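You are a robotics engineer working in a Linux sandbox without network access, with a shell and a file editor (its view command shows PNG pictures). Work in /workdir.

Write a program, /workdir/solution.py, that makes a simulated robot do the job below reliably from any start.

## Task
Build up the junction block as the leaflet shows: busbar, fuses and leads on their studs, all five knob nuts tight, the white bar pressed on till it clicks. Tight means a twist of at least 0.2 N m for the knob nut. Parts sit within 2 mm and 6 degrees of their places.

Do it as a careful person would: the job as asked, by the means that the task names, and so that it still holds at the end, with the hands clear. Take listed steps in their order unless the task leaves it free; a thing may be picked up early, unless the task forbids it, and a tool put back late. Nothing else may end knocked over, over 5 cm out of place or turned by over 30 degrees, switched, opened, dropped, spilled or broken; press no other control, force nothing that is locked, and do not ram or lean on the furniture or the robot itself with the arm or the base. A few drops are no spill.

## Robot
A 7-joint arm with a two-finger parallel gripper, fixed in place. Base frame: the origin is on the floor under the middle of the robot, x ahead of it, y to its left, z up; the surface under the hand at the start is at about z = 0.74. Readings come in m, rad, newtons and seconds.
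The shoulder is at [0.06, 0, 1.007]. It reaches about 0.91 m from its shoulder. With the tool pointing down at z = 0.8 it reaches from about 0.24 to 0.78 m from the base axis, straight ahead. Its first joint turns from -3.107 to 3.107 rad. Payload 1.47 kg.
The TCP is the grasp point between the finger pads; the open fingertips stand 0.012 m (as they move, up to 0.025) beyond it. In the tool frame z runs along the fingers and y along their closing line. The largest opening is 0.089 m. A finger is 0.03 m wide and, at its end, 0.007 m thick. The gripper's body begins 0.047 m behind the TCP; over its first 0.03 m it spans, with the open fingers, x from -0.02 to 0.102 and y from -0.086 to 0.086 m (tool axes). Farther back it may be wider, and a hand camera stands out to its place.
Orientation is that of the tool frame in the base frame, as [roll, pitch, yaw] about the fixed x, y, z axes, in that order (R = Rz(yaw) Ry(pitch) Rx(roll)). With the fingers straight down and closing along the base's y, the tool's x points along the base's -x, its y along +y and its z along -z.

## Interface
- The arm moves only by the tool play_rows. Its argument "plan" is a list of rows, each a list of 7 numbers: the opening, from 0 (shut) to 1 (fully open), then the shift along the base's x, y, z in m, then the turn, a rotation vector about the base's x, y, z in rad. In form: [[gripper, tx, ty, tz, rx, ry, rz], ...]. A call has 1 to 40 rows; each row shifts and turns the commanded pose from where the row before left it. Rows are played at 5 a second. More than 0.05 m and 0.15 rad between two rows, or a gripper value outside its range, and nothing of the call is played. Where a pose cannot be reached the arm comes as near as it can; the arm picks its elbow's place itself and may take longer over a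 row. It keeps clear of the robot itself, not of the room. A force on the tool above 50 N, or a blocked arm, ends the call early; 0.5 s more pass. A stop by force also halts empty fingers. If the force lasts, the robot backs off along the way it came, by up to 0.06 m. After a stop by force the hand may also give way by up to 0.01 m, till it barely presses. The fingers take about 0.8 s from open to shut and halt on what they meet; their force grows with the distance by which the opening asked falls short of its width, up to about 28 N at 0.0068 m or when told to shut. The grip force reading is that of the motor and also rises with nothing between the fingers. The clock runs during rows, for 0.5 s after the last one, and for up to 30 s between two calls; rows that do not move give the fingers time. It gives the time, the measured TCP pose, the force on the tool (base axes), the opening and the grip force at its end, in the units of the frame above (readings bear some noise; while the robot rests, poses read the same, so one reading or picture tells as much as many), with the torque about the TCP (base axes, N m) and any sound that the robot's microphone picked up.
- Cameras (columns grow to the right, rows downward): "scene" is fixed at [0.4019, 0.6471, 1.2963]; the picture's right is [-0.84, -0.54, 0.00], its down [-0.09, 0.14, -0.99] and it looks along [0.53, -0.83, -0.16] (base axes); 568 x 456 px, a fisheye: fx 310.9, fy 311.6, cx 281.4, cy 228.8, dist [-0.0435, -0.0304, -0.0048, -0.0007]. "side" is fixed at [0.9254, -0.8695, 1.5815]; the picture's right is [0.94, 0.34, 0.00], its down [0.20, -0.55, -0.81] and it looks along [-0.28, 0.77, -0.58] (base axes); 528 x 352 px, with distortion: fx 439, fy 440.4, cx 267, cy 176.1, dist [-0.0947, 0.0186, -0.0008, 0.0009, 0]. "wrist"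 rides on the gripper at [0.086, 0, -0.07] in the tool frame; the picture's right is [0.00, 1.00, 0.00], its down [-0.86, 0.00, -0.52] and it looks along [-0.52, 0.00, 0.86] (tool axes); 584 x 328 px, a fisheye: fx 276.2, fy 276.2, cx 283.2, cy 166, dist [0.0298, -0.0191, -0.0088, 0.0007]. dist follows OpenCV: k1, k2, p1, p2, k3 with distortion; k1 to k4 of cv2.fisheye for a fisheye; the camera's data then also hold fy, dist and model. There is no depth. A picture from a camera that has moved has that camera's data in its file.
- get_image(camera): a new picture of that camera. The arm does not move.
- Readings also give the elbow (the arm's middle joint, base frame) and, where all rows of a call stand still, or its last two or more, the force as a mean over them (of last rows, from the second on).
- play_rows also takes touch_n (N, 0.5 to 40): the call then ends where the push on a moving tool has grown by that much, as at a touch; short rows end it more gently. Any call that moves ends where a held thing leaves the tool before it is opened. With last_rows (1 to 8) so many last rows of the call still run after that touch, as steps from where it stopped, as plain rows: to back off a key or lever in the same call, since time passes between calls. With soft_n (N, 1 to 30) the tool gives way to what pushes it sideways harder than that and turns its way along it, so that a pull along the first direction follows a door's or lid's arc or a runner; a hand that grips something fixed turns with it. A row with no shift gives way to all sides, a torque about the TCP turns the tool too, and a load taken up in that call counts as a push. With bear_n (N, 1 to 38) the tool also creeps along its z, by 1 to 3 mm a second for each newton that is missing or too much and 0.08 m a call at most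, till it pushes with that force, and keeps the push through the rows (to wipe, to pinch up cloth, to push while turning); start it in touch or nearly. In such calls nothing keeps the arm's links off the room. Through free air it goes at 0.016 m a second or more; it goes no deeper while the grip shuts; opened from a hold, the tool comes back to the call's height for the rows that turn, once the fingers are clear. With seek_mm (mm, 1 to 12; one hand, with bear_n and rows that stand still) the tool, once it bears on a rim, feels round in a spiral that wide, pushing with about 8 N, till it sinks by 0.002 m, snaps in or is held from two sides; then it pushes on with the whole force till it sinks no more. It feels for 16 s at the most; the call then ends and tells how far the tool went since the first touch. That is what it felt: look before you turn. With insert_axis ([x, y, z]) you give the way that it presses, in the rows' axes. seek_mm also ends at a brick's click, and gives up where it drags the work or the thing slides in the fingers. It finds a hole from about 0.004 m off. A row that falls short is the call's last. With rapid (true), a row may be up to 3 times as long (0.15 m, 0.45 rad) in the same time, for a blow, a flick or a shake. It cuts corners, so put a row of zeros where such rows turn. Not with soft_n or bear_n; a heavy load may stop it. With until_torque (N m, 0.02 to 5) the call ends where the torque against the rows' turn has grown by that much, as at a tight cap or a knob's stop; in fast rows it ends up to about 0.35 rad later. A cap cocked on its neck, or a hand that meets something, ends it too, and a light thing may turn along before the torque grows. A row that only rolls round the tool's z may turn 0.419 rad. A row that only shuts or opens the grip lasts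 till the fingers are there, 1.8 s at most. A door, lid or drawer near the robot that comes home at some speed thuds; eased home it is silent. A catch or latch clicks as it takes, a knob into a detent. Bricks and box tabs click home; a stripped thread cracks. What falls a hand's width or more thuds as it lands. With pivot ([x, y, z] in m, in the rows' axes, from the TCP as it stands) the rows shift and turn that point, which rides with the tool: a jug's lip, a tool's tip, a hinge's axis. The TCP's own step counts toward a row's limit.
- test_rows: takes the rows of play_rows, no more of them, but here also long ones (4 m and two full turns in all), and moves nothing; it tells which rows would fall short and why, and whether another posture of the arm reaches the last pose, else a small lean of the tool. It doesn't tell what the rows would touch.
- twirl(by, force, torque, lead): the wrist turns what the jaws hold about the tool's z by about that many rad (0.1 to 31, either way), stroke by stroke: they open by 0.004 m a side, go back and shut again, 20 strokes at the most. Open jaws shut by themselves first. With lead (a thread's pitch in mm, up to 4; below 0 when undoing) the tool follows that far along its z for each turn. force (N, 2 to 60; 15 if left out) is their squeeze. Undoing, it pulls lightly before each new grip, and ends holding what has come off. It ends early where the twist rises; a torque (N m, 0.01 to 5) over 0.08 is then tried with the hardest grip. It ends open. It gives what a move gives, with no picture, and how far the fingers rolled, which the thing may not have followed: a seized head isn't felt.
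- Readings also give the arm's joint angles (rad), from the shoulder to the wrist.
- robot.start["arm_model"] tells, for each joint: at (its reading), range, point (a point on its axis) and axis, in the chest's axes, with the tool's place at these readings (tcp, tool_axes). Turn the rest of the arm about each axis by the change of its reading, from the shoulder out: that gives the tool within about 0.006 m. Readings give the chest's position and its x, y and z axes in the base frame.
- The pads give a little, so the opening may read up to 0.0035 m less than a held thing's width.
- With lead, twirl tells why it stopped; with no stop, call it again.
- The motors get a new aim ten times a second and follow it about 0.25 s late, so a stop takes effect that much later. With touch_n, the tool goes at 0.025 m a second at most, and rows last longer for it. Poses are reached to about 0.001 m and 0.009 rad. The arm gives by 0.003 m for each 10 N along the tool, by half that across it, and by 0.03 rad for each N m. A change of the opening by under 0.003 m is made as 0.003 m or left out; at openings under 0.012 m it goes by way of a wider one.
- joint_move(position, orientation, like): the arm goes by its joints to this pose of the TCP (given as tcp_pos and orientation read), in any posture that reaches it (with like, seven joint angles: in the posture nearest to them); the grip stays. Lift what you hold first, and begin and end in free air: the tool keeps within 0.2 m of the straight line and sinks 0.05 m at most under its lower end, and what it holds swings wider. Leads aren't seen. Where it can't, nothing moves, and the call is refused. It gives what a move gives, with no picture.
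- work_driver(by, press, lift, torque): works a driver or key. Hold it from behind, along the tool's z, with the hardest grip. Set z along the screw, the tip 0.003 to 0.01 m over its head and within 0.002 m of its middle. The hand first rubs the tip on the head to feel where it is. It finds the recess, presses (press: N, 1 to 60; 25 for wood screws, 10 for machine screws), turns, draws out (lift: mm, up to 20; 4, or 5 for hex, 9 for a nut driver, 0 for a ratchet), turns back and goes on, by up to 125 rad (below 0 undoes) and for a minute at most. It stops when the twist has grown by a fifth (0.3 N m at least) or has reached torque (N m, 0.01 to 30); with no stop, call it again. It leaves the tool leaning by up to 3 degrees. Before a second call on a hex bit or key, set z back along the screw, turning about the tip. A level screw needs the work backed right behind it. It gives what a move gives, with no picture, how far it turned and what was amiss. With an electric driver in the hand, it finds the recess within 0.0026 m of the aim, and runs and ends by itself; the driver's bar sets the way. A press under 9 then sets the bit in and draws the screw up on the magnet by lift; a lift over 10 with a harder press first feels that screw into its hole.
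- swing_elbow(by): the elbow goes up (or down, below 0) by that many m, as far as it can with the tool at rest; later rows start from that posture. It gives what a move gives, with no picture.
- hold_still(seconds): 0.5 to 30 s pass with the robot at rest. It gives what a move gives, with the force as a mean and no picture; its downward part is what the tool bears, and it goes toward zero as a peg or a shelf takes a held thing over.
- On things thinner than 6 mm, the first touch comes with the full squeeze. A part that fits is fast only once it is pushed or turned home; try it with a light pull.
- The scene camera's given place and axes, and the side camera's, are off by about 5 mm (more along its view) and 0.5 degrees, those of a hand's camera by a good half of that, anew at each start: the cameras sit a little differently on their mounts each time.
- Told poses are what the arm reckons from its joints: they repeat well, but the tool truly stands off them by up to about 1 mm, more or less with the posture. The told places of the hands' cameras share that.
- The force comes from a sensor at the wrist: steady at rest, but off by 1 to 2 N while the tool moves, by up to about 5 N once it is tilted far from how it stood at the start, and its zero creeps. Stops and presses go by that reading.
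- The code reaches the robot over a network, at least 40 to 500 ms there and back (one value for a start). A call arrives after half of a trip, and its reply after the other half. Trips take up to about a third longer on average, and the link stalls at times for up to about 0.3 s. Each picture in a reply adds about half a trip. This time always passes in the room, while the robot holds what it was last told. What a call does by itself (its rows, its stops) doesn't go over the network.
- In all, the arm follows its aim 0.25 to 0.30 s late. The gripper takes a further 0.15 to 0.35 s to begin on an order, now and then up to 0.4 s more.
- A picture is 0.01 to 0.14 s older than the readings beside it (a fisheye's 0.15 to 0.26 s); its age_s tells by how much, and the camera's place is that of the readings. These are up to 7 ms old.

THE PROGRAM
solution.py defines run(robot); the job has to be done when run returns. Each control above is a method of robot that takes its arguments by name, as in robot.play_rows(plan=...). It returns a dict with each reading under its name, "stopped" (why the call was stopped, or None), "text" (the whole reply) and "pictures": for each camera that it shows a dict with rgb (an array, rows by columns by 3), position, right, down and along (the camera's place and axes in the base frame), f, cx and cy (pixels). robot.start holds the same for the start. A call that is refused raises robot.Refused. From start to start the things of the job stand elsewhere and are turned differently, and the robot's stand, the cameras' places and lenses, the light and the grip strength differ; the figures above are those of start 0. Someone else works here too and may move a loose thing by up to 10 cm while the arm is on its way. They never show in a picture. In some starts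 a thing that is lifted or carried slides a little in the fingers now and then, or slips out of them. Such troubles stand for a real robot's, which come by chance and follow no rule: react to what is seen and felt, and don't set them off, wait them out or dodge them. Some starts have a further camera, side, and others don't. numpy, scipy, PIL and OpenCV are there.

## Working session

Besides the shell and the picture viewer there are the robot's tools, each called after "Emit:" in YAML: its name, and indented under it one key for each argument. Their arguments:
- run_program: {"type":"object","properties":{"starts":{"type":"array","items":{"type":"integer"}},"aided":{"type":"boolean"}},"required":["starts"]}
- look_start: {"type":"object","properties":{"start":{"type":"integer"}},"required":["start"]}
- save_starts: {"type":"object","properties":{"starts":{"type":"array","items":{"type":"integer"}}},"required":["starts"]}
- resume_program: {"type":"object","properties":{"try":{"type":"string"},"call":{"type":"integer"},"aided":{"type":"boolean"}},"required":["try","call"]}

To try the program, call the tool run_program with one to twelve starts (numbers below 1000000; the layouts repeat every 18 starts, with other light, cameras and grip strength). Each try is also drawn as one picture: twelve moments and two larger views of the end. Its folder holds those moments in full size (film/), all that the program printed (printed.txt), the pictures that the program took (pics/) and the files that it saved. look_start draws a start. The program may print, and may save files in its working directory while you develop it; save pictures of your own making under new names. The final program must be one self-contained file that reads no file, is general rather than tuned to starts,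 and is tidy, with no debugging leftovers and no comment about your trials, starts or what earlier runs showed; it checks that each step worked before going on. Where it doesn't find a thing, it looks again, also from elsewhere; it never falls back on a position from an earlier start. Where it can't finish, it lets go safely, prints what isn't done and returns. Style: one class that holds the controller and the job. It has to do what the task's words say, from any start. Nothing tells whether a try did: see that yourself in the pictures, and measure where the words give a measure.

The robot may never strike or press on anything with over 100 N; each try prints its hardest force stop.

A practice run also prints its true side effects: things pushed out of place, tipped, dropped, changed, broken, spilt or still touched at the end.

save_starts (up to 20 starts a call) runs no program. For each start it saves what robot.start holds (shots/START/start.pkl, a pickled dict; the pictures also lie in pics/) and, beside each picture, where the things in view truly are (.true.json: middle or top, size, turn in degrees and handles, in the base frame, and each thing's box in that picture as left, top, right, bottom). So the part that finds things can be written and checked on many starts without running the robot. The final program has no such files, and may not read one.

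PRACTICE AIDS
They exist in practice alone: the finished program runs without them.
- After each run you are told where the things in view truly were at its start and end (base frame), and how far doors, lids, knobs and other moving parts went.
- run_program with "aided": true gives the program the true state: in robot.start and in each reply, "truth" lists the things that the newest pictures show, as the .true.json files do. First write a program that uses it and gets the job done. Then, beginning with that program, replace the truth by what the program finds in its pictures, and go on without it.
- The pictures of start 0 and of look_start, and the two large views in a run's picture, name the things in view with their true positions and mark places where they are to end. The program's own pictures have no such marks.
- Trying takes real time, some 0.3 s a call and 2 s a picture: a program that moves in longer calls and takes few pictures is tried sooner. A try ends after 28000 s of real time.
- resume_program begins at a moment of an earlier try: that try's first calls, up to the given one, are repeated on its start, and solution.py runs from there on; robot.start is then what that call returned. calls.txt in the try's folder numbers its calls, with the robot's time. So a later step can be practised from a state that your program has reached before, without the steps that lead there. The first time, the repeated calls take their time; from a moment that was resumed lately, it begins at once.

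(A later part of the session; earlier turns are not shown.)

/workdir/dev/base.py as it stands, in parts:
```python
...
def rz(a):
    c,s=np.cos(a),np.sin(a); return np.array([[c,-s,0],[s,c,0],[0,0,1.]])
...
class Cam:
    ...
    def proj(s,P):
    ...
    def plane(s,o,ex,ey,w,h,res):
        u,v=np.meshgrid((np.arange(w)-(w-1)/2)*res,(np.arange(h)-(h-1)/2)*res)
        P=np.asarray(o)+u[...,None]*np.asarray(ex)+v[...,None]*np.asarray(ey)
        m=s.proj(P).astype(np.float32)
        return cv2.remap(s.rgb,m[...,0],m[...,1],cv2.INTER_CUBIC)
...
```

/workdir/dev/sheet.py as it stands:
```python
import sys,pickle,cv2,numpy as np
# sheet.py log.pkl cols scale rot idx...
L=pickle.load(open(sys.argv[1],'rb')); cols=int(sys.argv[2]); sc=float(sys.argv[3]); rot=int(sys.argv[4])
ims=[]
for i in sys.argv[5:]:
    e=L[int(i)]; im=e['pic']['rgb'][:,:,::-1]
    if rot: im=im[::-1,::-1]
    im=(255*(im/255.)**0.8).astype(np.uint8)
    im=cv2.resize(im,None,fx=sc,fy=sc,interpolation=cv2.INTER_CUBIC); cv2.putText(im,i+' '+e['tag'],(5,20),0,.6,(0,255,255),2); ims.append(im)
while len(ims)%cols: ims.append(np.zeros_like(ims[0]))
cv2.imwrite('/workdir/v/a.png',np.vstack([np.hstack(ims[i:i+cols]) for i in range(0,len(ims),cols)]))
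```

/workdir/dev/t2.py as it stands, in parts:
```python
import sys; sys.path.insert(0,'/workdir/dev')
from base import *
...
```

```bash
cd /workdir; head -c 3800 runs/004_start6/printed.txt; python3 dev/sheet.py runs/004_start6/log.pkl 3 1 1 0 1 2 3 4 5 6 9 11 13 14 17 19 21 22 23 25 27
```

```text
dict_keys(['stopped', 'text', 'taken', 'pictures']) taken
{'stopped': None, 'text': 'would fall short: row 2 (row 2: the arm is stretched; short by 0.213 m and 0.0 rad; no clear posture reaches the last pose from here)', 'would fall short': 'row 2 (row 2: the arm is stretched; short by 0.213 m and 0.0 rad; no clear posture reaches the last pose from here)', 'pictures': {}}
{'stopped': None, 'text': 'every row is in reach', 'every row is in reach': '', 'pictures': {}}
block [0.542 0.    0.979] 7.0 [0.094, -0.213, -0.094, 2.379, -0.035, 0.578, 0.021]
block [0.517 0.    0.877] 8.7 [0.087, -0.103, -0.096, 2.674, -0.042, 0.072, 0.028]
block [ 0.568 -0.     0.881] 10.7 [0.094, 0.225, -0.101, 2.023, 0.031, 0.895, -0.024]
block [0.587 0.    0.847] 12.3 [0.089, 0.337, -0.096, 1.974, 0.044, 0.833, -0.033]
block [0.477 0.    0.857] 14.4 [0.099, -0.005, -0.099, 2.395, 0.002, 0.75, -0.003]
block [0.55  0.013 0.882] 18.7 [0.244, 0.202, -0.11, 2.061, -0.335, 0.949, 1.911]
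block [ 0.55  -0.048  0.86 ] 21.3 [-0.152, 0.283, -0.105, 2.023, 0.499, 1.002, 1.007]
block [0.559 0.009 0.882] 24.9 [0.295, 0.368, -0.22, 1.806, -0.126, 1.208, 2.48]
block [ 0.517 -0.034  0.86 ] 27.5 [0.077, 0.023, -0.237, 2.428, 0.66, 0.555, 1.639]
block [ 0.559 -0.009  0.882] 37.2 [-0.134, 0.36, 0.037, 1.808, 0.192, 1.213, -2.525]
block [0.517 0.034 0.86 ] 39.8 [0.105, 0.019, 0.054, 2.435, -0.661, 0.548, -1.632]
block [ 0.55  -0.013  0.882] 43.4 [-0.098, 0.201, -0.045, 2.063, 0.377, 0.953, -1.948]
block [0.55  0.048 0.86 ] 45.9 [0.29, 0.283, -0.044, 2.026, -0.456, 0.986, -1.044]
busbar [ 0.546 -0.249  0.827] 53.3 [-0.01, 0.483, -0.513, 1.899, 0.311, 0.84, 0.885]
busbar [ 0.546 -0.218  0.817] 56.1 [0.428, 0.482, -0.75, 2.133, -0.319, 0.539, 1.593]
busbar [ 0.543 -0.252  0.827] 61.3 [-0.213, 0.438, -0.293, 1.911, 0.169, 0.813, -0.597]
busbar [ 0.546 -0.222  0.82 ] 66.3 [-0.059, 0.375, -0.25, 2.098, -0.679, 0.646, -1.314]
fuse [ 0.318 -0.177  0.779] 72.1 [0.503, -0.429, -1.422, 3.082, 0.077, -0.171, -1.047]
fuse [ 0.338 -0.177  0.792] 75.0 [-0.251, -0.103, -0.33, 2.751, -0.075, 0.49, -0.511]
fuse [ 0.354 -0.19   0.793] 80.2 [-0.401, 0.278, -0.414, 2.295, 0.56, 1.136, 0.365]
fuse [ 0.354 -0.193  0.792] 87.7 [-0.152, -0.033, -0.435, 2.674, -0.033, 0.499, -2.122]
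nut [ 0.271 -0.362  0.791] 93.0 [-0.319, 0.218, -0.862, 2.491, 1.201, 0.67, -2.196]
nut [ 0.308 -0.362  0.805] 96.2 [-0.279, 0.347, -0.614, 2.175, -0.038, 0.874, -0.853]
nut [ 0.306 -0.379  0.802] 101.6 [-0.578, 0.71, -0.672, 1.705, 0.593, 1.517, 0.084]
nut [ 0.306 -0.375  0.804] 109.0 [-0.621, 0.222, -0.368, 2.314, 0.138, 0.627, -2.663]
lead [0.428 0.335 0.783] 115.6 [0.548, 0.325, 0.234, 2.304, -1.253, 0.433, 1.901]
lead [0.45  0.335 0.796] 118.6 [0.365, 0.421, 0.356, 2.056, -0.223, 0.703, 0.864]
lead [0.463 0.318 0.794] 123.8 [0.154, 0.367, 0.419, 2.258, 1.038, 0.429, 1.157]
lead [0.463 0.322 0.796] 131.2 [0.234, 0.436, 0.456, 2.059, -0.295, 0.705, -0.691]
red [0.464 0.44  0.803] 136.3 [0.836, 0.506, 0.068, 1.953, -0.911, 0.536, 1.66]
red [0.498 0.457 0.811] 141.5 [0.649, 0.984, 0.417, 1.047, -0.525, 1.436, -0.489]
bar [0.654 0.196 0.816] 148.7 [0.564, 0.843, -0.194, 1.271, -0.229, 1.216, 2.093]
bar [0.637 0.151 0.817] 152.9 [0.279, 0.475, -0.058, 1.948, 0.4, 0.497, 2.239]
stopped stopped in row 19: the force on the tool changed by as much as was asked; the commanded pose now lies on the row's line, as far along as the tool got
1 [0.36, 0.2974, 0.7526] [-0.1, 0.4, 0.1] 0.0887 0.1
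[0.3601, 0.2975, 0.7526] [-0.1, 0.6, 0.2] [-0.11, 0.46, 0.07]
stopped stopped in row 14: the force on the tool changed by as much as was asked; the commanded pose now lies on the row's line, as far along as the tool got
0.6 [0.36, 0.3003, 0.7629] [0.0, 0.5, 0.6] 0.0529 0.7
[0.3601, 0.3003, 0.7629] [0.0, 0.3, 0.2] [0.05, 0.35, 0.33]
stopped sto
```

View /workdir/v/a.png

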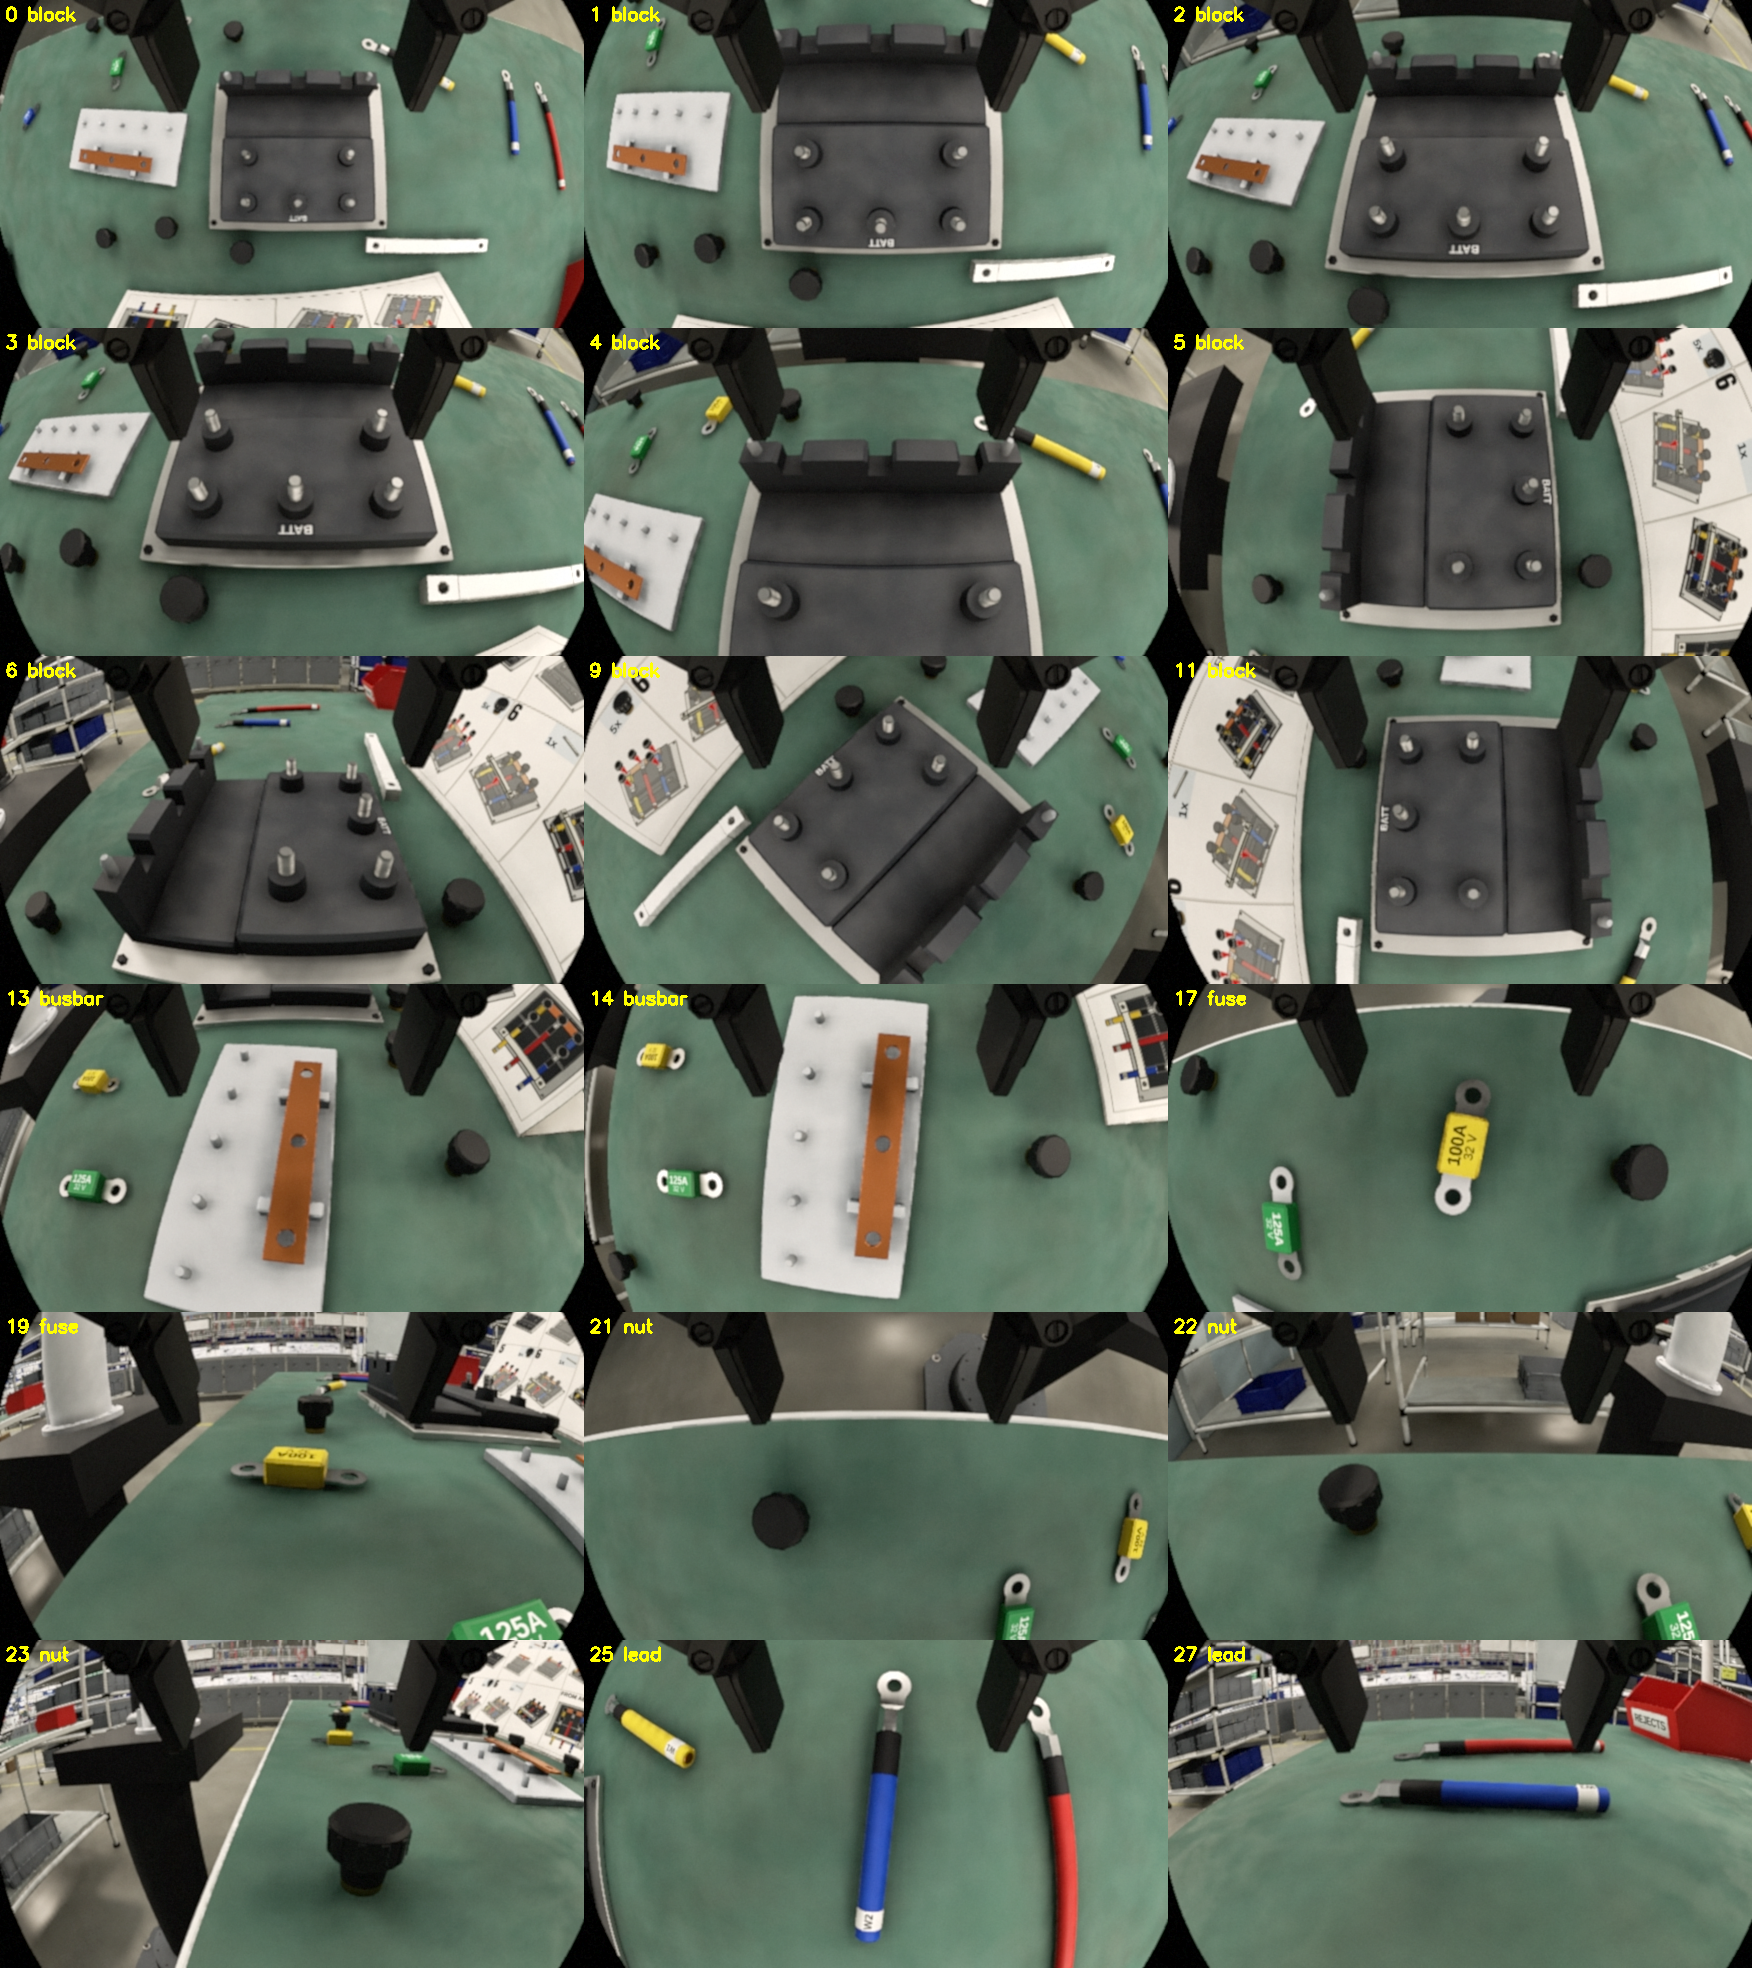

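```bash
cd /workdir
cat > dev/fit.py <<'EOF'
import sys; sys.path.insert(0,'/workdir/dev')
from base import *
from types import SimpleNamespace as NS
from scipy.optimize import least_squares
def prism(lo,hi,hole=False):
    lo=np.array(lo,float);hi=np.array(hi,float);n=len(lo);i=np.arange(n);j=(i+1)%n
    V=np.vstack([lo,hi]); c=V.mean(0)
    N=np.vstack([np.cross(lo[j]-lo[i],hi[i]-lo[i]),[np.cross(lo[1]-lo[0],lo[2]-lo[1])],[np.cross(hi[1]-hi[0],hi[2]-hi[1])]])
    N/=np.linalg.norm(N,axis=1)[:,None]; P=np.vstack([lo,lo[:1],hi[:1]]); N*=np.sign(((P-c)*N).sum(1))[:,None]
    E=np.vstack([np.c_[i,j,i,i*0+n],np.c_[i+n,j+n,i,i*0+n+1],np.c_[j,j+n,i,j]])
    return NS(V=V,N=N,d=(N*P).sum(1),E=E,hole=hole)
def box(x0,x1,y0,y1,z0,z1):
    q=[(x0,y0),(x1,y0),(x1,y1),(x0,y1)]
    return prism([(a,b,z0) for a,b in q],[(a,b,z1) for a,b in q])
def cyl(x,y,z0,z1,r,r1=None,n=24,hole=False,ph=0):
    a=np.arange(n)*2*np.pi/n+ph; r1=r if r1 is None else r1
    return prism(np.c_[x+r*np.cos(a),y+r*np.sin(a),a*0+z0],np.c_[x+r1*np.cos(a),y+r1*np.sin(a),a*0+z1],hole)
def rod(x0,x1,z,r,n=24):
    a=np.arange(n)*2*np.pi/n
    return prism(np.c_[a*0+x0,r*np.cos(a),z+r*np.sin(a)],np.c_[a*0+x1,r*np.cos(a),z+r*np.sin(a)])
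def span(s,P,eye):
    a=P@s.N.T-s.d; b=(eye-P)@s.N.T; b=np.where(abs(b)<1e-12,1e-12,b); t=-a/b
    return np.where(b<0,t,-9).max(1),np.where(b>0,t,9).min(1)
def samples(S,eye,step=1.5):
    out=[]
    for k,s in enumerate(S):
        f=s.N@eye>s.d; f1,f2=f[s.E[:,2]],f[s.E[:,3]]; sharp=(s.N[s.E[:,2]]*s.N[s.E[:,3]]).sum(1)<0.75
        use=(sharp&(f1|f2))|(f1!=f2)
        if s.hole: use=sharp
        for a,b,_,_ in s.E[use]:
            m=max(1,int(np.linalg.norm(s.V[a]-s.V[b])/step))
            out+=[(k,a,b,(i+.5)/m) for i in range(m)]
    o=np.array(out); P,T=pts(S,o); D=np.linalg.norm(eye-P,axis=1); ok=np.ones(len(P),bool)
    H=[span(s,P,eye) for s in S if s.hole]
    for s in S:
        if s.hole: continue
        a,b=span(s,P,eye); a=np.maximum(a,0); hid=(b-a)*D>0.15
        for ha,hb in H: hid&=~(((ha-a)*D<0.15)&((b-hb)*D<0.15))
        ok&=~hid
    return o[ok]
def pts(S,o):
    off=np.cumsum([0]+[len(s.V) for s in S]);V=np.vstack([s.V for s in S]);k=off[o[:,0].astype(int)]
    A=V[k+o[:,1].astype(int)];B=V[k+o[:,2].astype(int)];T=B-A
    return A+T*o[:,3:],T/np.linalg.norm(T,axis=1)[:,None]
def fingermask(C):
    m=np.zeros(C.rgb.shape[:2],np.uint8)
    for sg in (0,1):
        q=np.array([(165,212),(178,212),(198,240),(198,328),(60,328),(125,275)])
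        if sg: q=np.c_[574-q[:,0],q[:,1]]
        cv2.fillPoly(m,[q],1)
    return cv2.dilate(m,np.ones((9,9)))>0
def measure(C,uv,n,L,mask=None,thr=4):
    if not hasattr(C,'img'): C.img=cv2.GaussianBlur(C.rgb.astype(np.float32),(0,0),0.5)
    s=np.arange(-L-1,L+1.01,0.5); t=np.c_[-n[:,1],n[:,0]]; pr=0
    for w in(-1,0,1):
        m=(uv[:,None]+s[None,:,None]*n[:,None]+w*t[:,None]).astype(np.float32)
        pr=pr+cv2.remap(C.img,m[...,0],m[...,1],cv2.INTER_CUBIC)/3
    g=np.linalg.norm(pr[:,2:]-pr[:,:-2],axis=2); s=s[1:-1]
    pk=(g[:,1:-1]>=g[:,:-2])&(g[:,1:-1]>g[:,2:]); sc=np.where(pk,g[:,1:-1]*np.exp(-.5*(s[1:-1]/L*1.2)**2),0)
    i=sc.argmax(1)+1; r=np.arange(len(uv)); a,b,c=g[r,i-1],g[r,i],g[r,i+1]
    o=s[i]+0.5*0.5*(a-c)/np.minimum(a-2*b+c,-1e-6)
    h,w=C.img.shape[:2]; ok=(sc.max(1)>0)&(b>thr)&(uv[:,0]>4)&(uv[:,0]<w-5)&(uv[:,1]>4)&(uv[:,1]<h-5)
    if mask is not None: ok&=~mask[np.clip(uv[:,1].astype(int),0,h-1),np.clip(uv[:,0].astype(int),0,w-1)]
    return uv+o[:,None]*n,np.minimum(b/15,1)*ok
def corr(C,c):
    import copy
    D=copy.copy(C); D.pos=C.pos+C.R.T@c[:3]*1e-3; D.R=Rot.from_rotvec(c[3:6]*1e-2).as_matrix()@C.R
    if len(c)>6: D.fx=C.fx+c[6]; D.fy=C.fy+c[6]; D.cx=C.cx+c[7]; D.cy=C.cy+c[8]
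    return D
def T(P,pose): return (P@Rot.from_rotvec([pose[4]*.01,pose[5]*.01,0]).as_matrix().T@rz(pose[3]*.01).T+pose[:3])*1e-3
def fitall(build,par,free,pose,pfree,cams,cal,cfree,Ls=(6,4,3,2,2,1.5),vsig=0.25,step=2,mask=True):
    par=dict(par);pose=np.array(pose,float);cal=np.array(cal,float);vo=np.zeros((len(cams),3))
    for L in Ls:
        S=build(NS(**par));obs=[]
        for C0,o in zip(cams,vo):
            C=corr(C0,cal);C.pos=C.pos+o*1e-3
            Rm=rz(pose[3]*.01)@Rot.from_rotvec([pose[4]*.01,pose[5]*.01,0]).as_matrix()
            sm=samples(S,Rm.T@(C.pos*1e3-pose[:3]),step);P,Tn=pts(S,sm);uv=C.proj(T(P,pose));t=C.proj(T(P+Tn*.1,pose))-uv;t/=np.linalg.norm(t,axis=1)[:,None];n=np.c_[-t[:,1],t[:,0]]
            q,w=measure(C,uv,n,L,fingermask(C) if mask else None);k=w>0;obs.append((sm[k],q[k],n[k],w[k]))
        def un(x):
            p=dict(par);p.update(zip(free,x));x=x[len(free):];ps=pose.copy();ps[pfree]=x[:len(pfree)];x=x[len(pfree):];c=cal.copy();c[cfree]=x[:len(cfree)]
            return p,ps,c,x[len(cfree):].reshape(-1,3)
        x0=np.r_[[par[k] for k in free],pose[pfree],cal[cfree],vo.ravel()]
        cache={}
        def res(x):
            p,ps,c,v=un(x);key=tuple(x[:len(free)])
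            if key not in cache:
                S=build(NS(**p));cache[key]=[pts(S,o[0])[0] for o in obs]
            r=[]
            for C0,o,P,(sm,q,n,w) in zip(cams,v,cache[key],obs):
                C=corr(C0,c);C.pos=C.pos+o*1e-3;r.append(((C.proj(T(P,ps))-q)*n).sum(1))
            return np.concatenate(r)
        W=np.concatenate([o[3] for o in obs]);x=x0.copy()
        r0=res(x);J=np.array([(res(x+e*1e-3)-r0)/1e-3 for e in np.eye(len(x))]).T
        pri=np.r_[np.full(len(x)-vo.size,0.3),np.full(vo.size,3/vsig**2)];dx=np.zeros(len(x));tgt=np.r_[x0[:len(x)-vo.size],np.zeros(vo.size)]
        for _ in range(8):
            r=r0+J@dx;w=W/(1+(r/(0.25*L))**2)**2
            dx=-np.linalg.solve(J.T@(J*w[:,None])+np.diag(pri),J.T@(w*r0)+pri*(x0-tgt))
        par,pose,cal,vo=un(x0+dx)
    print('med',np.median(abs(r)).round(3),'pose',pose.round(2),'cal',cal.round(2));print({k:round(float(v),2) for k,v in par.items()})
    return par,pose,cal,vo
def draw(C,S,pose,sc=3,pad=12,step=1):
    Rm=rz(pose[3]*.01)@Rot.from_rotvec([pose[4]*.01,pose[5]*.01,0]).as_matrix()
    P,_=pts(S,samples(S,Rm.T@(C.pos*1e3-pose[:3]),step));uv=C.proj(T(P,pose))
    im=cv2.resize((255*(C.rgb[:,:,::-1]/255.)**.7).astype(np.uint8),None,fx=sc,fy=sc,interpolation=cv2.INTER_CUBIC)
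    for u,v in (uv+.5)*sc-.5: cv2.circle(im,(int(round(u)),int(round(v))),0,(255,0,255),-1)
    lo=np.maximum((uv.min(0)-pad)*sc,0).astype(int);hi=((uv.max(0)+pad)*sc).astype(int)
    return im[lo[1]:hi[1],lo[0]:hi[0]][::-1,::-1]
def tile(ims,name='/workdir/v/a.png',W=1700):
    rows=[[]];w=0
    for im in ims:
        if w+im.shape[1]>W and rows[-1]: rows.append([]);w=0
        rows[-1].append(im[:,:W]);w+=im.shape[1]
    out=[]
    for r in rows:
        h=max(i.shape[0] for i in r);row=np.hstack([np.pad(i,((0,h-i.shape[0]),(0,0),(0,0))) for i in r]);out.append(row)
    w=max(r.shape[1] for r in out)
    cv2.imwrite(name,np.vstack([np.pad(r,((0,0),(0,w-r.shape[1]),(0,0))) for r in out]))
EOF
cat > dev/t3.py <<'EOF'
from fit import *
L=pickle.load(open('runs/004_start6/log.pkl','rb'))
cams=[Cam(L[i]['pic']) for i in range(1,13)]
par=dict(sy=55,sx=50,zr=53,zf=56,sr=4,br=9,bzr=37,bzf=40,dz=27,dx0=-72,dx1=20,dy=87.5,lz=22,cx0=-143,cx1=-127,cy=87.5,cz=59,tz=58,sz=44,sw=8,px=-135,py=77.5,pz=69,pr=3,plx0=-153,plx1=33,ply=108,plz=8,bx0=-146,bx1=26,by=102,bor=3.2,boz=10,ch=1.5)
def build(p):
    S=[box(p.plx0,p.plx1,-p.ply,p.ply,0,p.plz),box(p.dx0,p.dx1,-p.dy,p.dy,p.plz,p.dz-p.ch),box(p.cx0,p.dx0,-p.dy,p.dy,p.plz,p.lz),box(p.cx0,p.cx1,-p.cy,p.cy,p.lz,p.sz)]
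    for x,y,z,b in [(0,0,p.zr,p.bzr),(0,p.sy,p.zr,p.bzr),(0,-p.sy,p.zr,p.bzr),(-p.sx,p.sy,p.zf,p.bzf),(-p.sx,-p.sy,p.zf,p.bzf)]:
        S+=[cyl(x,y,b,z,p.sr),cyl(x,y,p.dz,b,p.br)]
    for s in(1,-1):
        S+=[box(p.cx0,p.cx1,s*p.sw,s*(p.sy-p.sw),p.sz,p.tz),box(p.cx0,p.cx1,s*(p.sy+p.sw),s*p.cy,p.sz,p.cz),cyl(p.px,s*p.py,p.cz,p.pz,p.pr)]
        S+=[cyl(x,s*p.by,p.plz,p.boz,p.bor,n=12) for x in(p.bx0,p.bx1)]
    return S
pose=[595,0,740,0,0,0]
_,pose,cal,vo=fitall(build,par,[],pose,[0,1,2,3],cams,np.zeros(9),[0,1,2,3,4,5],Ls=(10,8,6,4))
free=[k for k in par if k not in('ch','plz')]
par,pose,cal,vo=fitall(build,par,free,pose,[0,1,2,3],cams,cal,[0,1,2,3,4,5],Ls=(5,4,3,3,2,2))
print(vo.round(2).T)
fitall(build,par,free,pose,[0,1,2,3],cams,cal,list(range(9)),Ls=(2,2))
S=build(NS(**par));ims=[]
for i in(2,5):
    C=corr(cams[i],cal);C.pos=C.pos+vo[i]*1e-3;ims.append(draw(C,S,pose,4))
tile(ims)
EOF
time python3 dev/t3.py
```

```text
med 0.852 pose [ 5.9455e+02 -5.9000e-01  7.4108e+02  3.0000e-01  0.0000e+00  0.0000e+00] cal [-1.61  1.14  0.72 -0.62  0.29  0.12  0.    0.    0.  ]
{'sy': 55.0, 'sx': 50.0, 'zr': 53.0, 'zf': 56.0, 'sr': 4.0, 'br': 9.0, 'bzr': 37.0, 'bzf': 40.0, 'dz': 27.0, 'dx0': -72.0, 'dx1': 20.0, 'dy': 87.5, 'lz': 22.0, 'cx0': -143.0, 'cx1': -127.0, 'cy': 87.5, 'cz': 59.0, 'tz': 58.0, 'sz': 44.0, 'sw': 8.0, 'px': -135.0, 'py': 77.5, 'pz': 69.0, 'pr': 3.0, 'plx0': -153.0, 'plx1': 33.0, 'ply': 108.0, 'plz': 8.0, 'bx0': -146.0, 'bx1': 26.0, 'by': 102.0, 'bor': 3.2, 'boz': 10.0, 'ch': 1.5}
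med 0.305 pose [ 5.9531e+02 -8.1000e-01  7.4085e+02  6.0000e-02  0.0000e+00  0.0000e+00] cal [-1.62 -0.52  0.8   0.07  0.3  -0.13  0.    0.    0.  ]
{'sy': 55.13, 'sx': 50.96, 'zr': 52.56, 'zf': 55.56, 'sr': 3.91, 'br': 10.52, 'bzr': 39.87, 'bzf': 42.96, 'dz': 29.49, 'dx0': -72.85, 'dx1': 22.02, 'dy': 87.45, 'lz': 21.16, 'cx0': -144.04, 'cx1': -127.89, 'cy': 88.09, 'cz': 58.47, 'tz': 58.3, 'sz': 44.01, 'sw': 7.43, 'px': -136.1, 'py': 77.28, 'pz': 66.96, 'pr': 3.61, 'plx0': -154.03, 'plx1': 32.25, 'ply': 107.53, 'plz': 8.0, 'bx0': -146.9, 'bx1': 25.78, 'by': 101.44, 'bor': 3.52, 'boz': 8.13, 'ch': 1.5}
[[-0.05  0.08  0.25  0.02 -0.1   0.25 -0.1  -0.01 -0.07 -0.25 -0.03  0.01]
 [-0.37  0.03  0.2  -0.08  0.11  0.04  0.25  0.1   0.06 -0.24  0.   -0.1 ]
 [-0.16 -0.18  0.03  0.14 -0.02 -0.06  0.08 -0.1  -0.03 -0.07  0.17  0.19]]
med 0.299 pose [ 5.9531e+02 -7.9000e-01  7.4087e+02  9.0000e-02  0.0000e+00  0.0000e+00] cal [-1.74 -0.88  1.23 -0.73  0.77 -0.09 -0.27 -1.45 -2.6 ]
{'sy': 55.1, 'sx': 50.96, 'zr': 52.26, 'zf': 55.35, 'sr': 3.94, 'br': 10.61, 'bzr': 39.81, 'bzf': 42.87, 'dz': 29.44, 'dx0': -72.84, 'dx1': 21.99, 'dy': 87.39, 'lz': 21.11, 'cx0': -143.97, 'cx1': -127.85, 'cy': 87.98, 'cz': 58.42, 'tz': 58.17, 'sz': 43.94, 'sw': 7.41, 'px': -136.02, 'py': 77.23, 'pz': 66.8, 'pr': 3.6, 'plx0': -153.92, 'plx1': 32.21, 'ply': 107.47, 'plz': 8.0, 'bx0': -146.87, 'bx1': 25.71, 'by': 101.32, 'bor': 3.49, 'boz': 8.29, 'ch': 1.5}
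real	0m8.004s
user	0m9.459s
sys	0m0.260s
```

View /workdir/v/a.png

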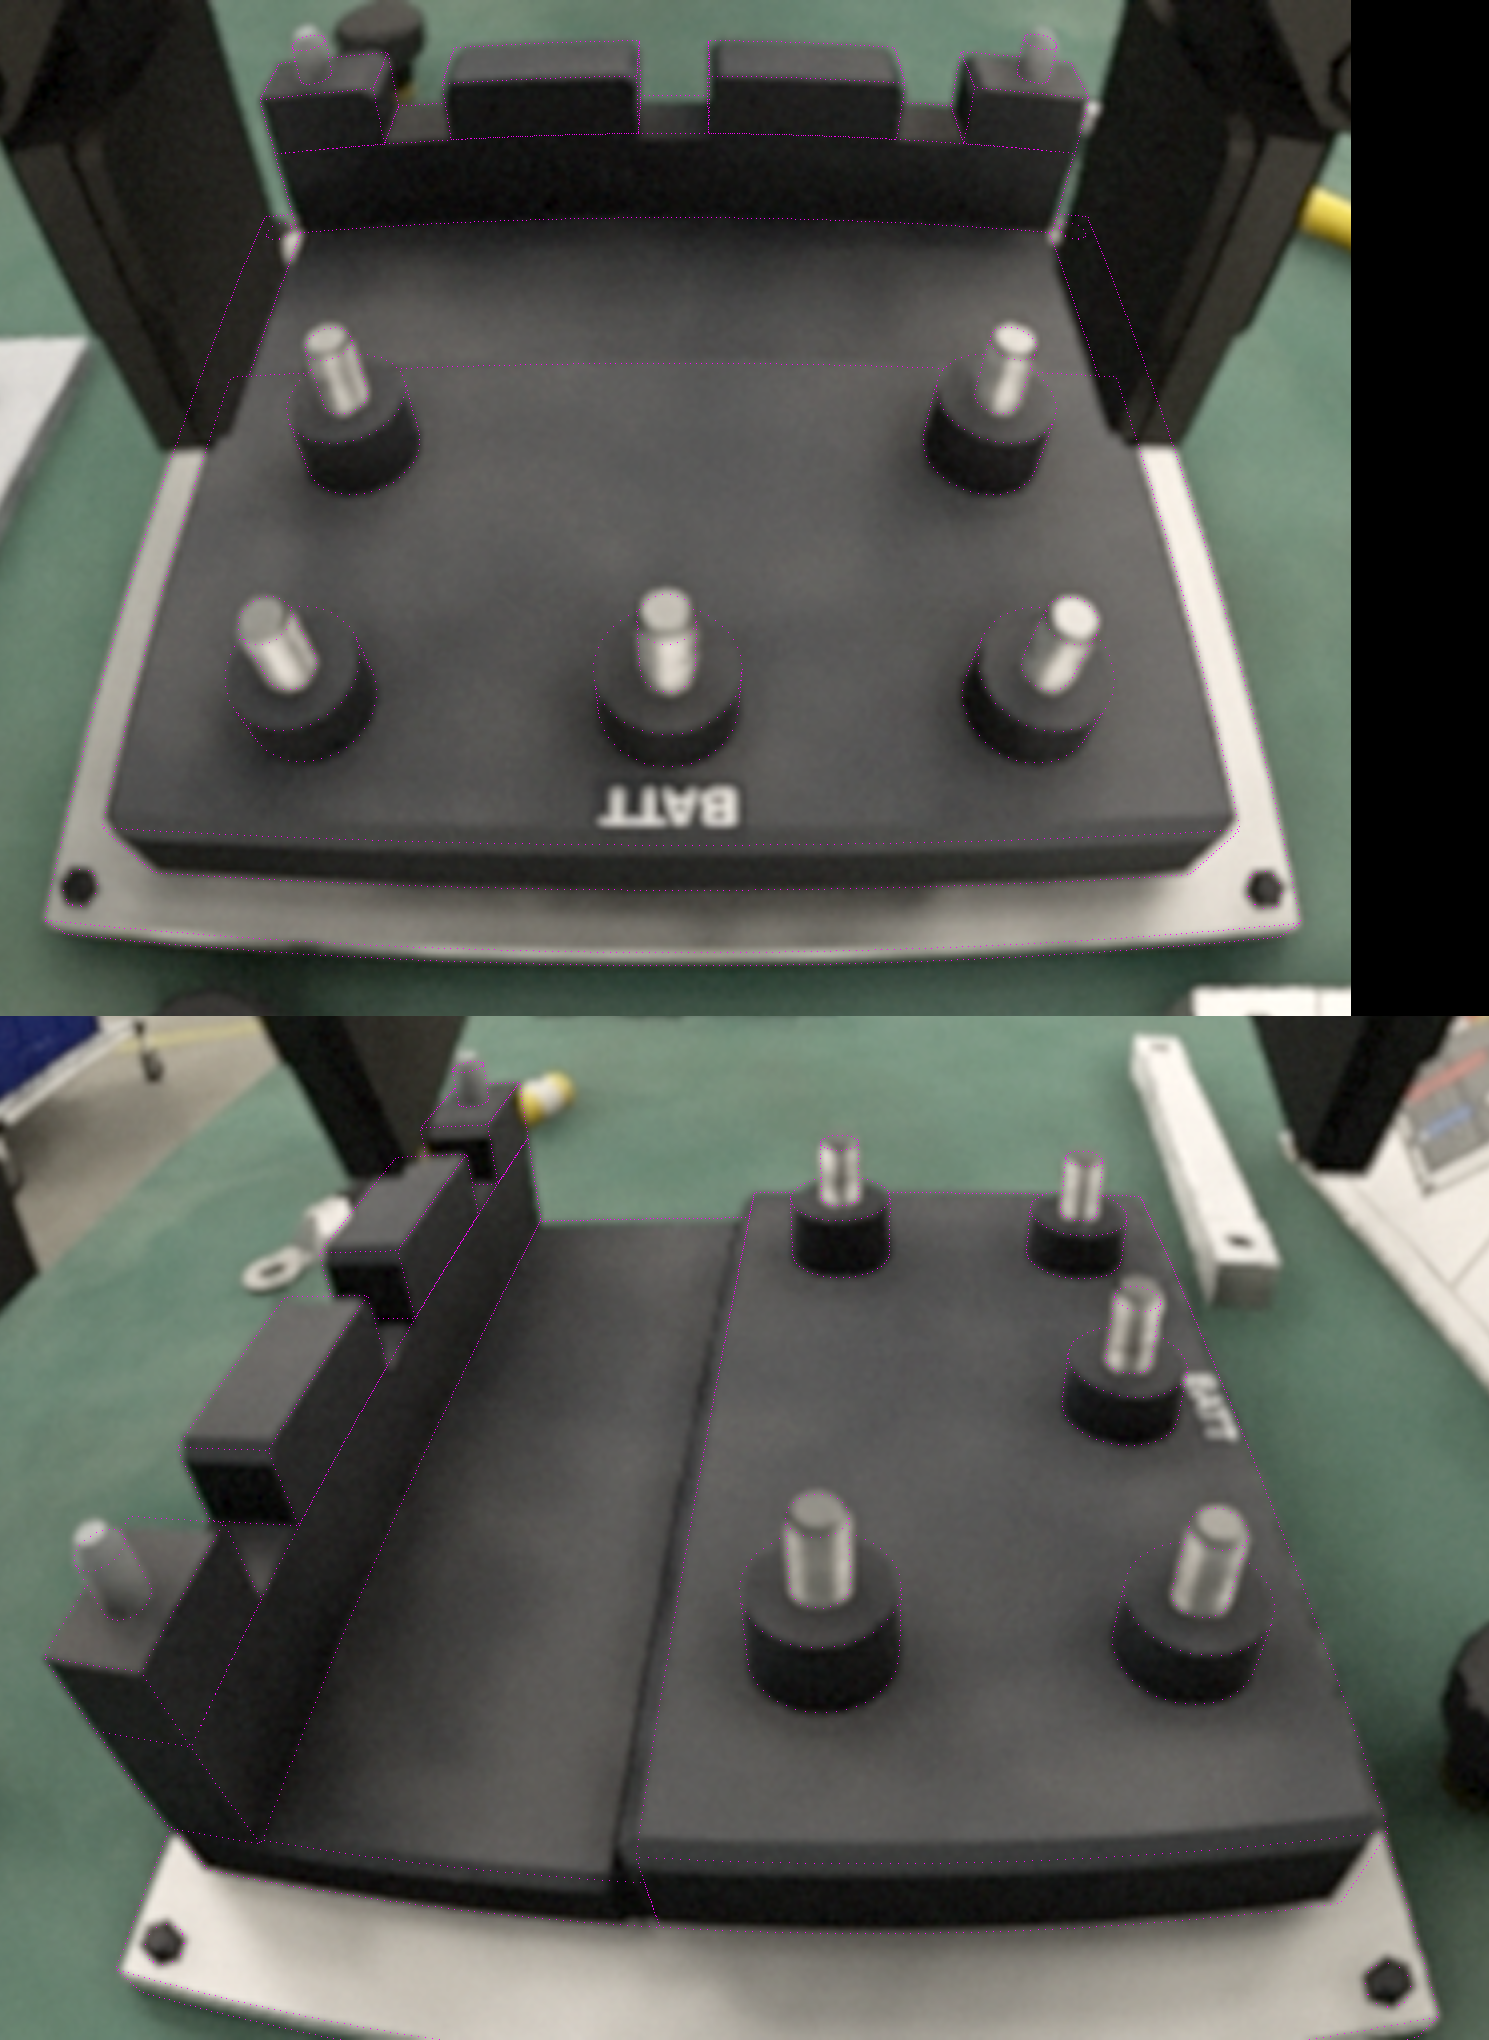

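```bash
cd /workdir; cat >> dev/fit.py <<'EOF'
def frus(x0,x1,y0,y1,z0,z1,a,b):
    q=lambda c,z:[(x0+c,y0+c,z),(x1-c,y0+c,z),(x1-c,y1-c,z),(x0+c,y1-c,z)]
    return prism(q(a,z0),q(b,z1))
def cbox(x0,x1,y0,y1,z0,z1,c,bot=True):
    y0,y1=min(y0,y1),max(y0,y1)
    return [box(x0,x1,y0,y1,z0+c*bot,z1-c),frus(x0,x1,y0,y1,z1-c,z1,0,c)]+([frus(x0,x1,y0,y1,z0,z0+c,c,0)] if bot else [])
EOF
cat > dev/t3.py <<'EOF'
from fit import *
L=pickle.load(open('runs/004_start6/log.pkl','rb'))
cams=[Cam(L[i]['pic']) for i in range(1,13)]
par={'sy': 55.1, 'sx': 51, 'zr': 53.4, 'zf': 56.4, 'sr': 4, 'br': 10.52, 'bzr': 40.7, 'bzf': 43.7, 'dz': 30.5, 'dx0': -72.85, 'dx1': 22.02, 'dy': 87.45, 'lz': 22, 'cx0': -144.04, 'cx1': -127.89, 'cy': 88.09, 'cz': 59.3, 'tz': 59.2, 'sz': 45, 'sw': 7.43, 'px': -136.1, 'py': 77.28, 'pz': 67, 'pr': 3.61, 'plx0': -154.03, 'plx1': 32.25, 'ply': 107.53, 'plz': 8.0, 'bx0': -146.9, 'bx1': 25.78, 'by': 101.44, 'bor': 3.52, 'boz': 9, 'ch': 2,'pt':72,'ptr':2,'tc':1.5,'sc':.6,'db':8,'lc':2,'pc':1}
def build(p):
    S=cbox(p.plx0,p.plx1,-p.ply,p.ply,0,p.plz,p.pc,False)+cbox(p.dx0,p.dx1,-p.dy,p.dy,p.db,p.dz,p.ch)+cbox(p.cx0,p.dx0,-p.dy,p.dy,p.db,p.lz,p.lc)+[box(p.cx0,p.cx1,-p.cy,p.cy,p.lz,p.sz)]
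    for x,y,z,b in [(0,0,p.zr,p.bzr),(0,p.sy,p.zr,p.bzr),(0,-p.sy,p.zr,p.bzr),(-p.sx,p.sy,p.zf,p.bzf),(-p.sx,-p.sy,p.zf,p.bzf)]:
        S+=[cyl(x,y,b,z-p.sc,p.sr),cyl(x,y,z-p.sc,z,p.sr,p.sr-p.sc),cyl(x,y,p.dz,b,p.br)]
    for s in(1,-1):
        S+=cbox(p.cx0,p.cx1,s*p.sw,s*(p.sy-p.sw),p.sz,p.tz,p.tc,False)+[box(p.cx0,p.cx1,s*(p.sy+p.sw),s*p.cy,p.sz,p.cz),cyl(p.px,s*p.py,p.cz,p.pz,p.pr),cyl(p.px,s*p.py,p.pz,p.pt,p.pr,p.ptr)]
        S+=[cyl(x,s*p.by,p.plz,p.boz,p.bor,n=12) for x in(p.bx0,p.bx1)]
    return S
pose=[595.3,-.8,740,0,0,0];cal=np.r_[-1.62,-0.52,0.8,0.07,0.3,-0.13,0,0,0]
free=list(par)
par,pose,cal,vo=fitall(build,par,free,pose,[0,1,3],cams,cal,[0,1,2,3,4,5],Ls=(2.5,2.5,2,2,2,1.5,1.5,1.5,1.5))
print(vo.round(2).T)
S=build(NS(**par));ims=[]
for i in(5,):
    C=corr(cams[i],cal);C.pos=C.pos+vo[i]*1e-3;ims.append(draw(C,S,pose,3))
# orthographic looks at the parts
def ortho(i,o,yaw,w,h,res=0.12,side=False):
    C=corr(Cam(L[i]['pic']),cal);ex=rz(np.radians(yaw))[:,0];ey=-rz(np.radians(yaw))[:,1] if not side else np.array([0,0,-1.])
    im=C.plane(o,ex,ey,int(w/res),int(h/res),res*1e-3)[:,:,::-1];im=(255*(im/255.)**.6).astype(np.uint8).copy()
    for x in np.arange(-int(w/20)*10,w/2,10):
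        u=int(im.shape[1]/2+x/res);cv2.line(im,(u,0),(u,12),(0,255,255));cv2.putText(im,'%d'%x,(u+2,22),0,.35,(0,255,255))
    for y in np.arange(-int(h/10)*5,h/2,5):
        v=int(im.shape[0]/2-y/res);cv2.line(im,(0,v),(12,v),(0,255,255));cv2.putText(im,'%d'%y,(14,v+3),0,.35,(0,255,255))
    return im
ims=[ortho(17,[.354,-.177,.742],169,80,35),ortho(19,[.354,-.177,.75],169,80,35,side=True),ortho(23,[.331,-.41,.755],160,40,45,.1,side=True),
 ortho(25,[.463,.335,.746],174,160,30),ortho(27,[.463,.335,.746],174,160,30,side=True),ortho(21,[.331,-.41,.767],0,36,30),ortho(29,[.498,.44,.746],188,205,30),ortho(31,[.654,.169,.754],85,200,30),ortho(14,[.546,-.252,.761],84,160,40)]
tile(ims)
EOF
time python3 dev/t3.py
```

```text
med 0.238 pose [ 5.9533e+02 -8.1000e-01  7.4000e+02  6.0000e-02  0.0000e+00  0.0000e+00] cal [-1.58 -0.36  1.2  -0.07  0.32 -0.15  0.    0.    0.  ]
{'sy': 55.06, 'sx': 50.94, 'zr': 54.28, 'zf': 57.37, 'sr': 3.97, 'br': 10.6, 'bzr': 40.66, 'bzf': 43.76, 'dz': 30.01, 'dx0': -73.11, 'dx1': 22.61, 'dy': 88.11, 'lz': 21.64, 'cx0': -143.9, 'cx1': -127.72, 'cy': 87.9, 'cz': 59.24, 'tz': 58.95, 'sz': 44.64, 'sw': 7.45, 'px': -135.8, 'py': 77.17, 'pz': 66.93, 'pr': 3.67, 'plx0': -153.92, 'plx1': 32.82, 'ply': 108.03, 'plz': 7.42, 'bx0': -147.08, 'bx1': 25.83, 'by': 101.57, 'bor': 3.31, 'boz': 8.67, 'ch': 2.92, 'pt': 70.47, 'ptr': 2.12, 'tc': -0.02, 'sc': 0.96, 'db': 8.81, 'lc': 1.73, 'pc': 0.0}
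[[-0.05 -0.09 -0.03  0.04 -0.02  0.26  0.03  0.02  0.03 -0.25  0.08 -0.02]
 [-0.39  0.05  0.25 -0.1   0.01  0.05  0.22 -0.19  0.19  0.05  0.14 -0.29]
 [-0.08 -0.26 -0.07 -0.06  0.06 -0.11  0.1  -0.03 -0.02  0.06  0.28  0.12]]
real	0m14.992s
user	0m16.998s
sys	0m0.252s
```

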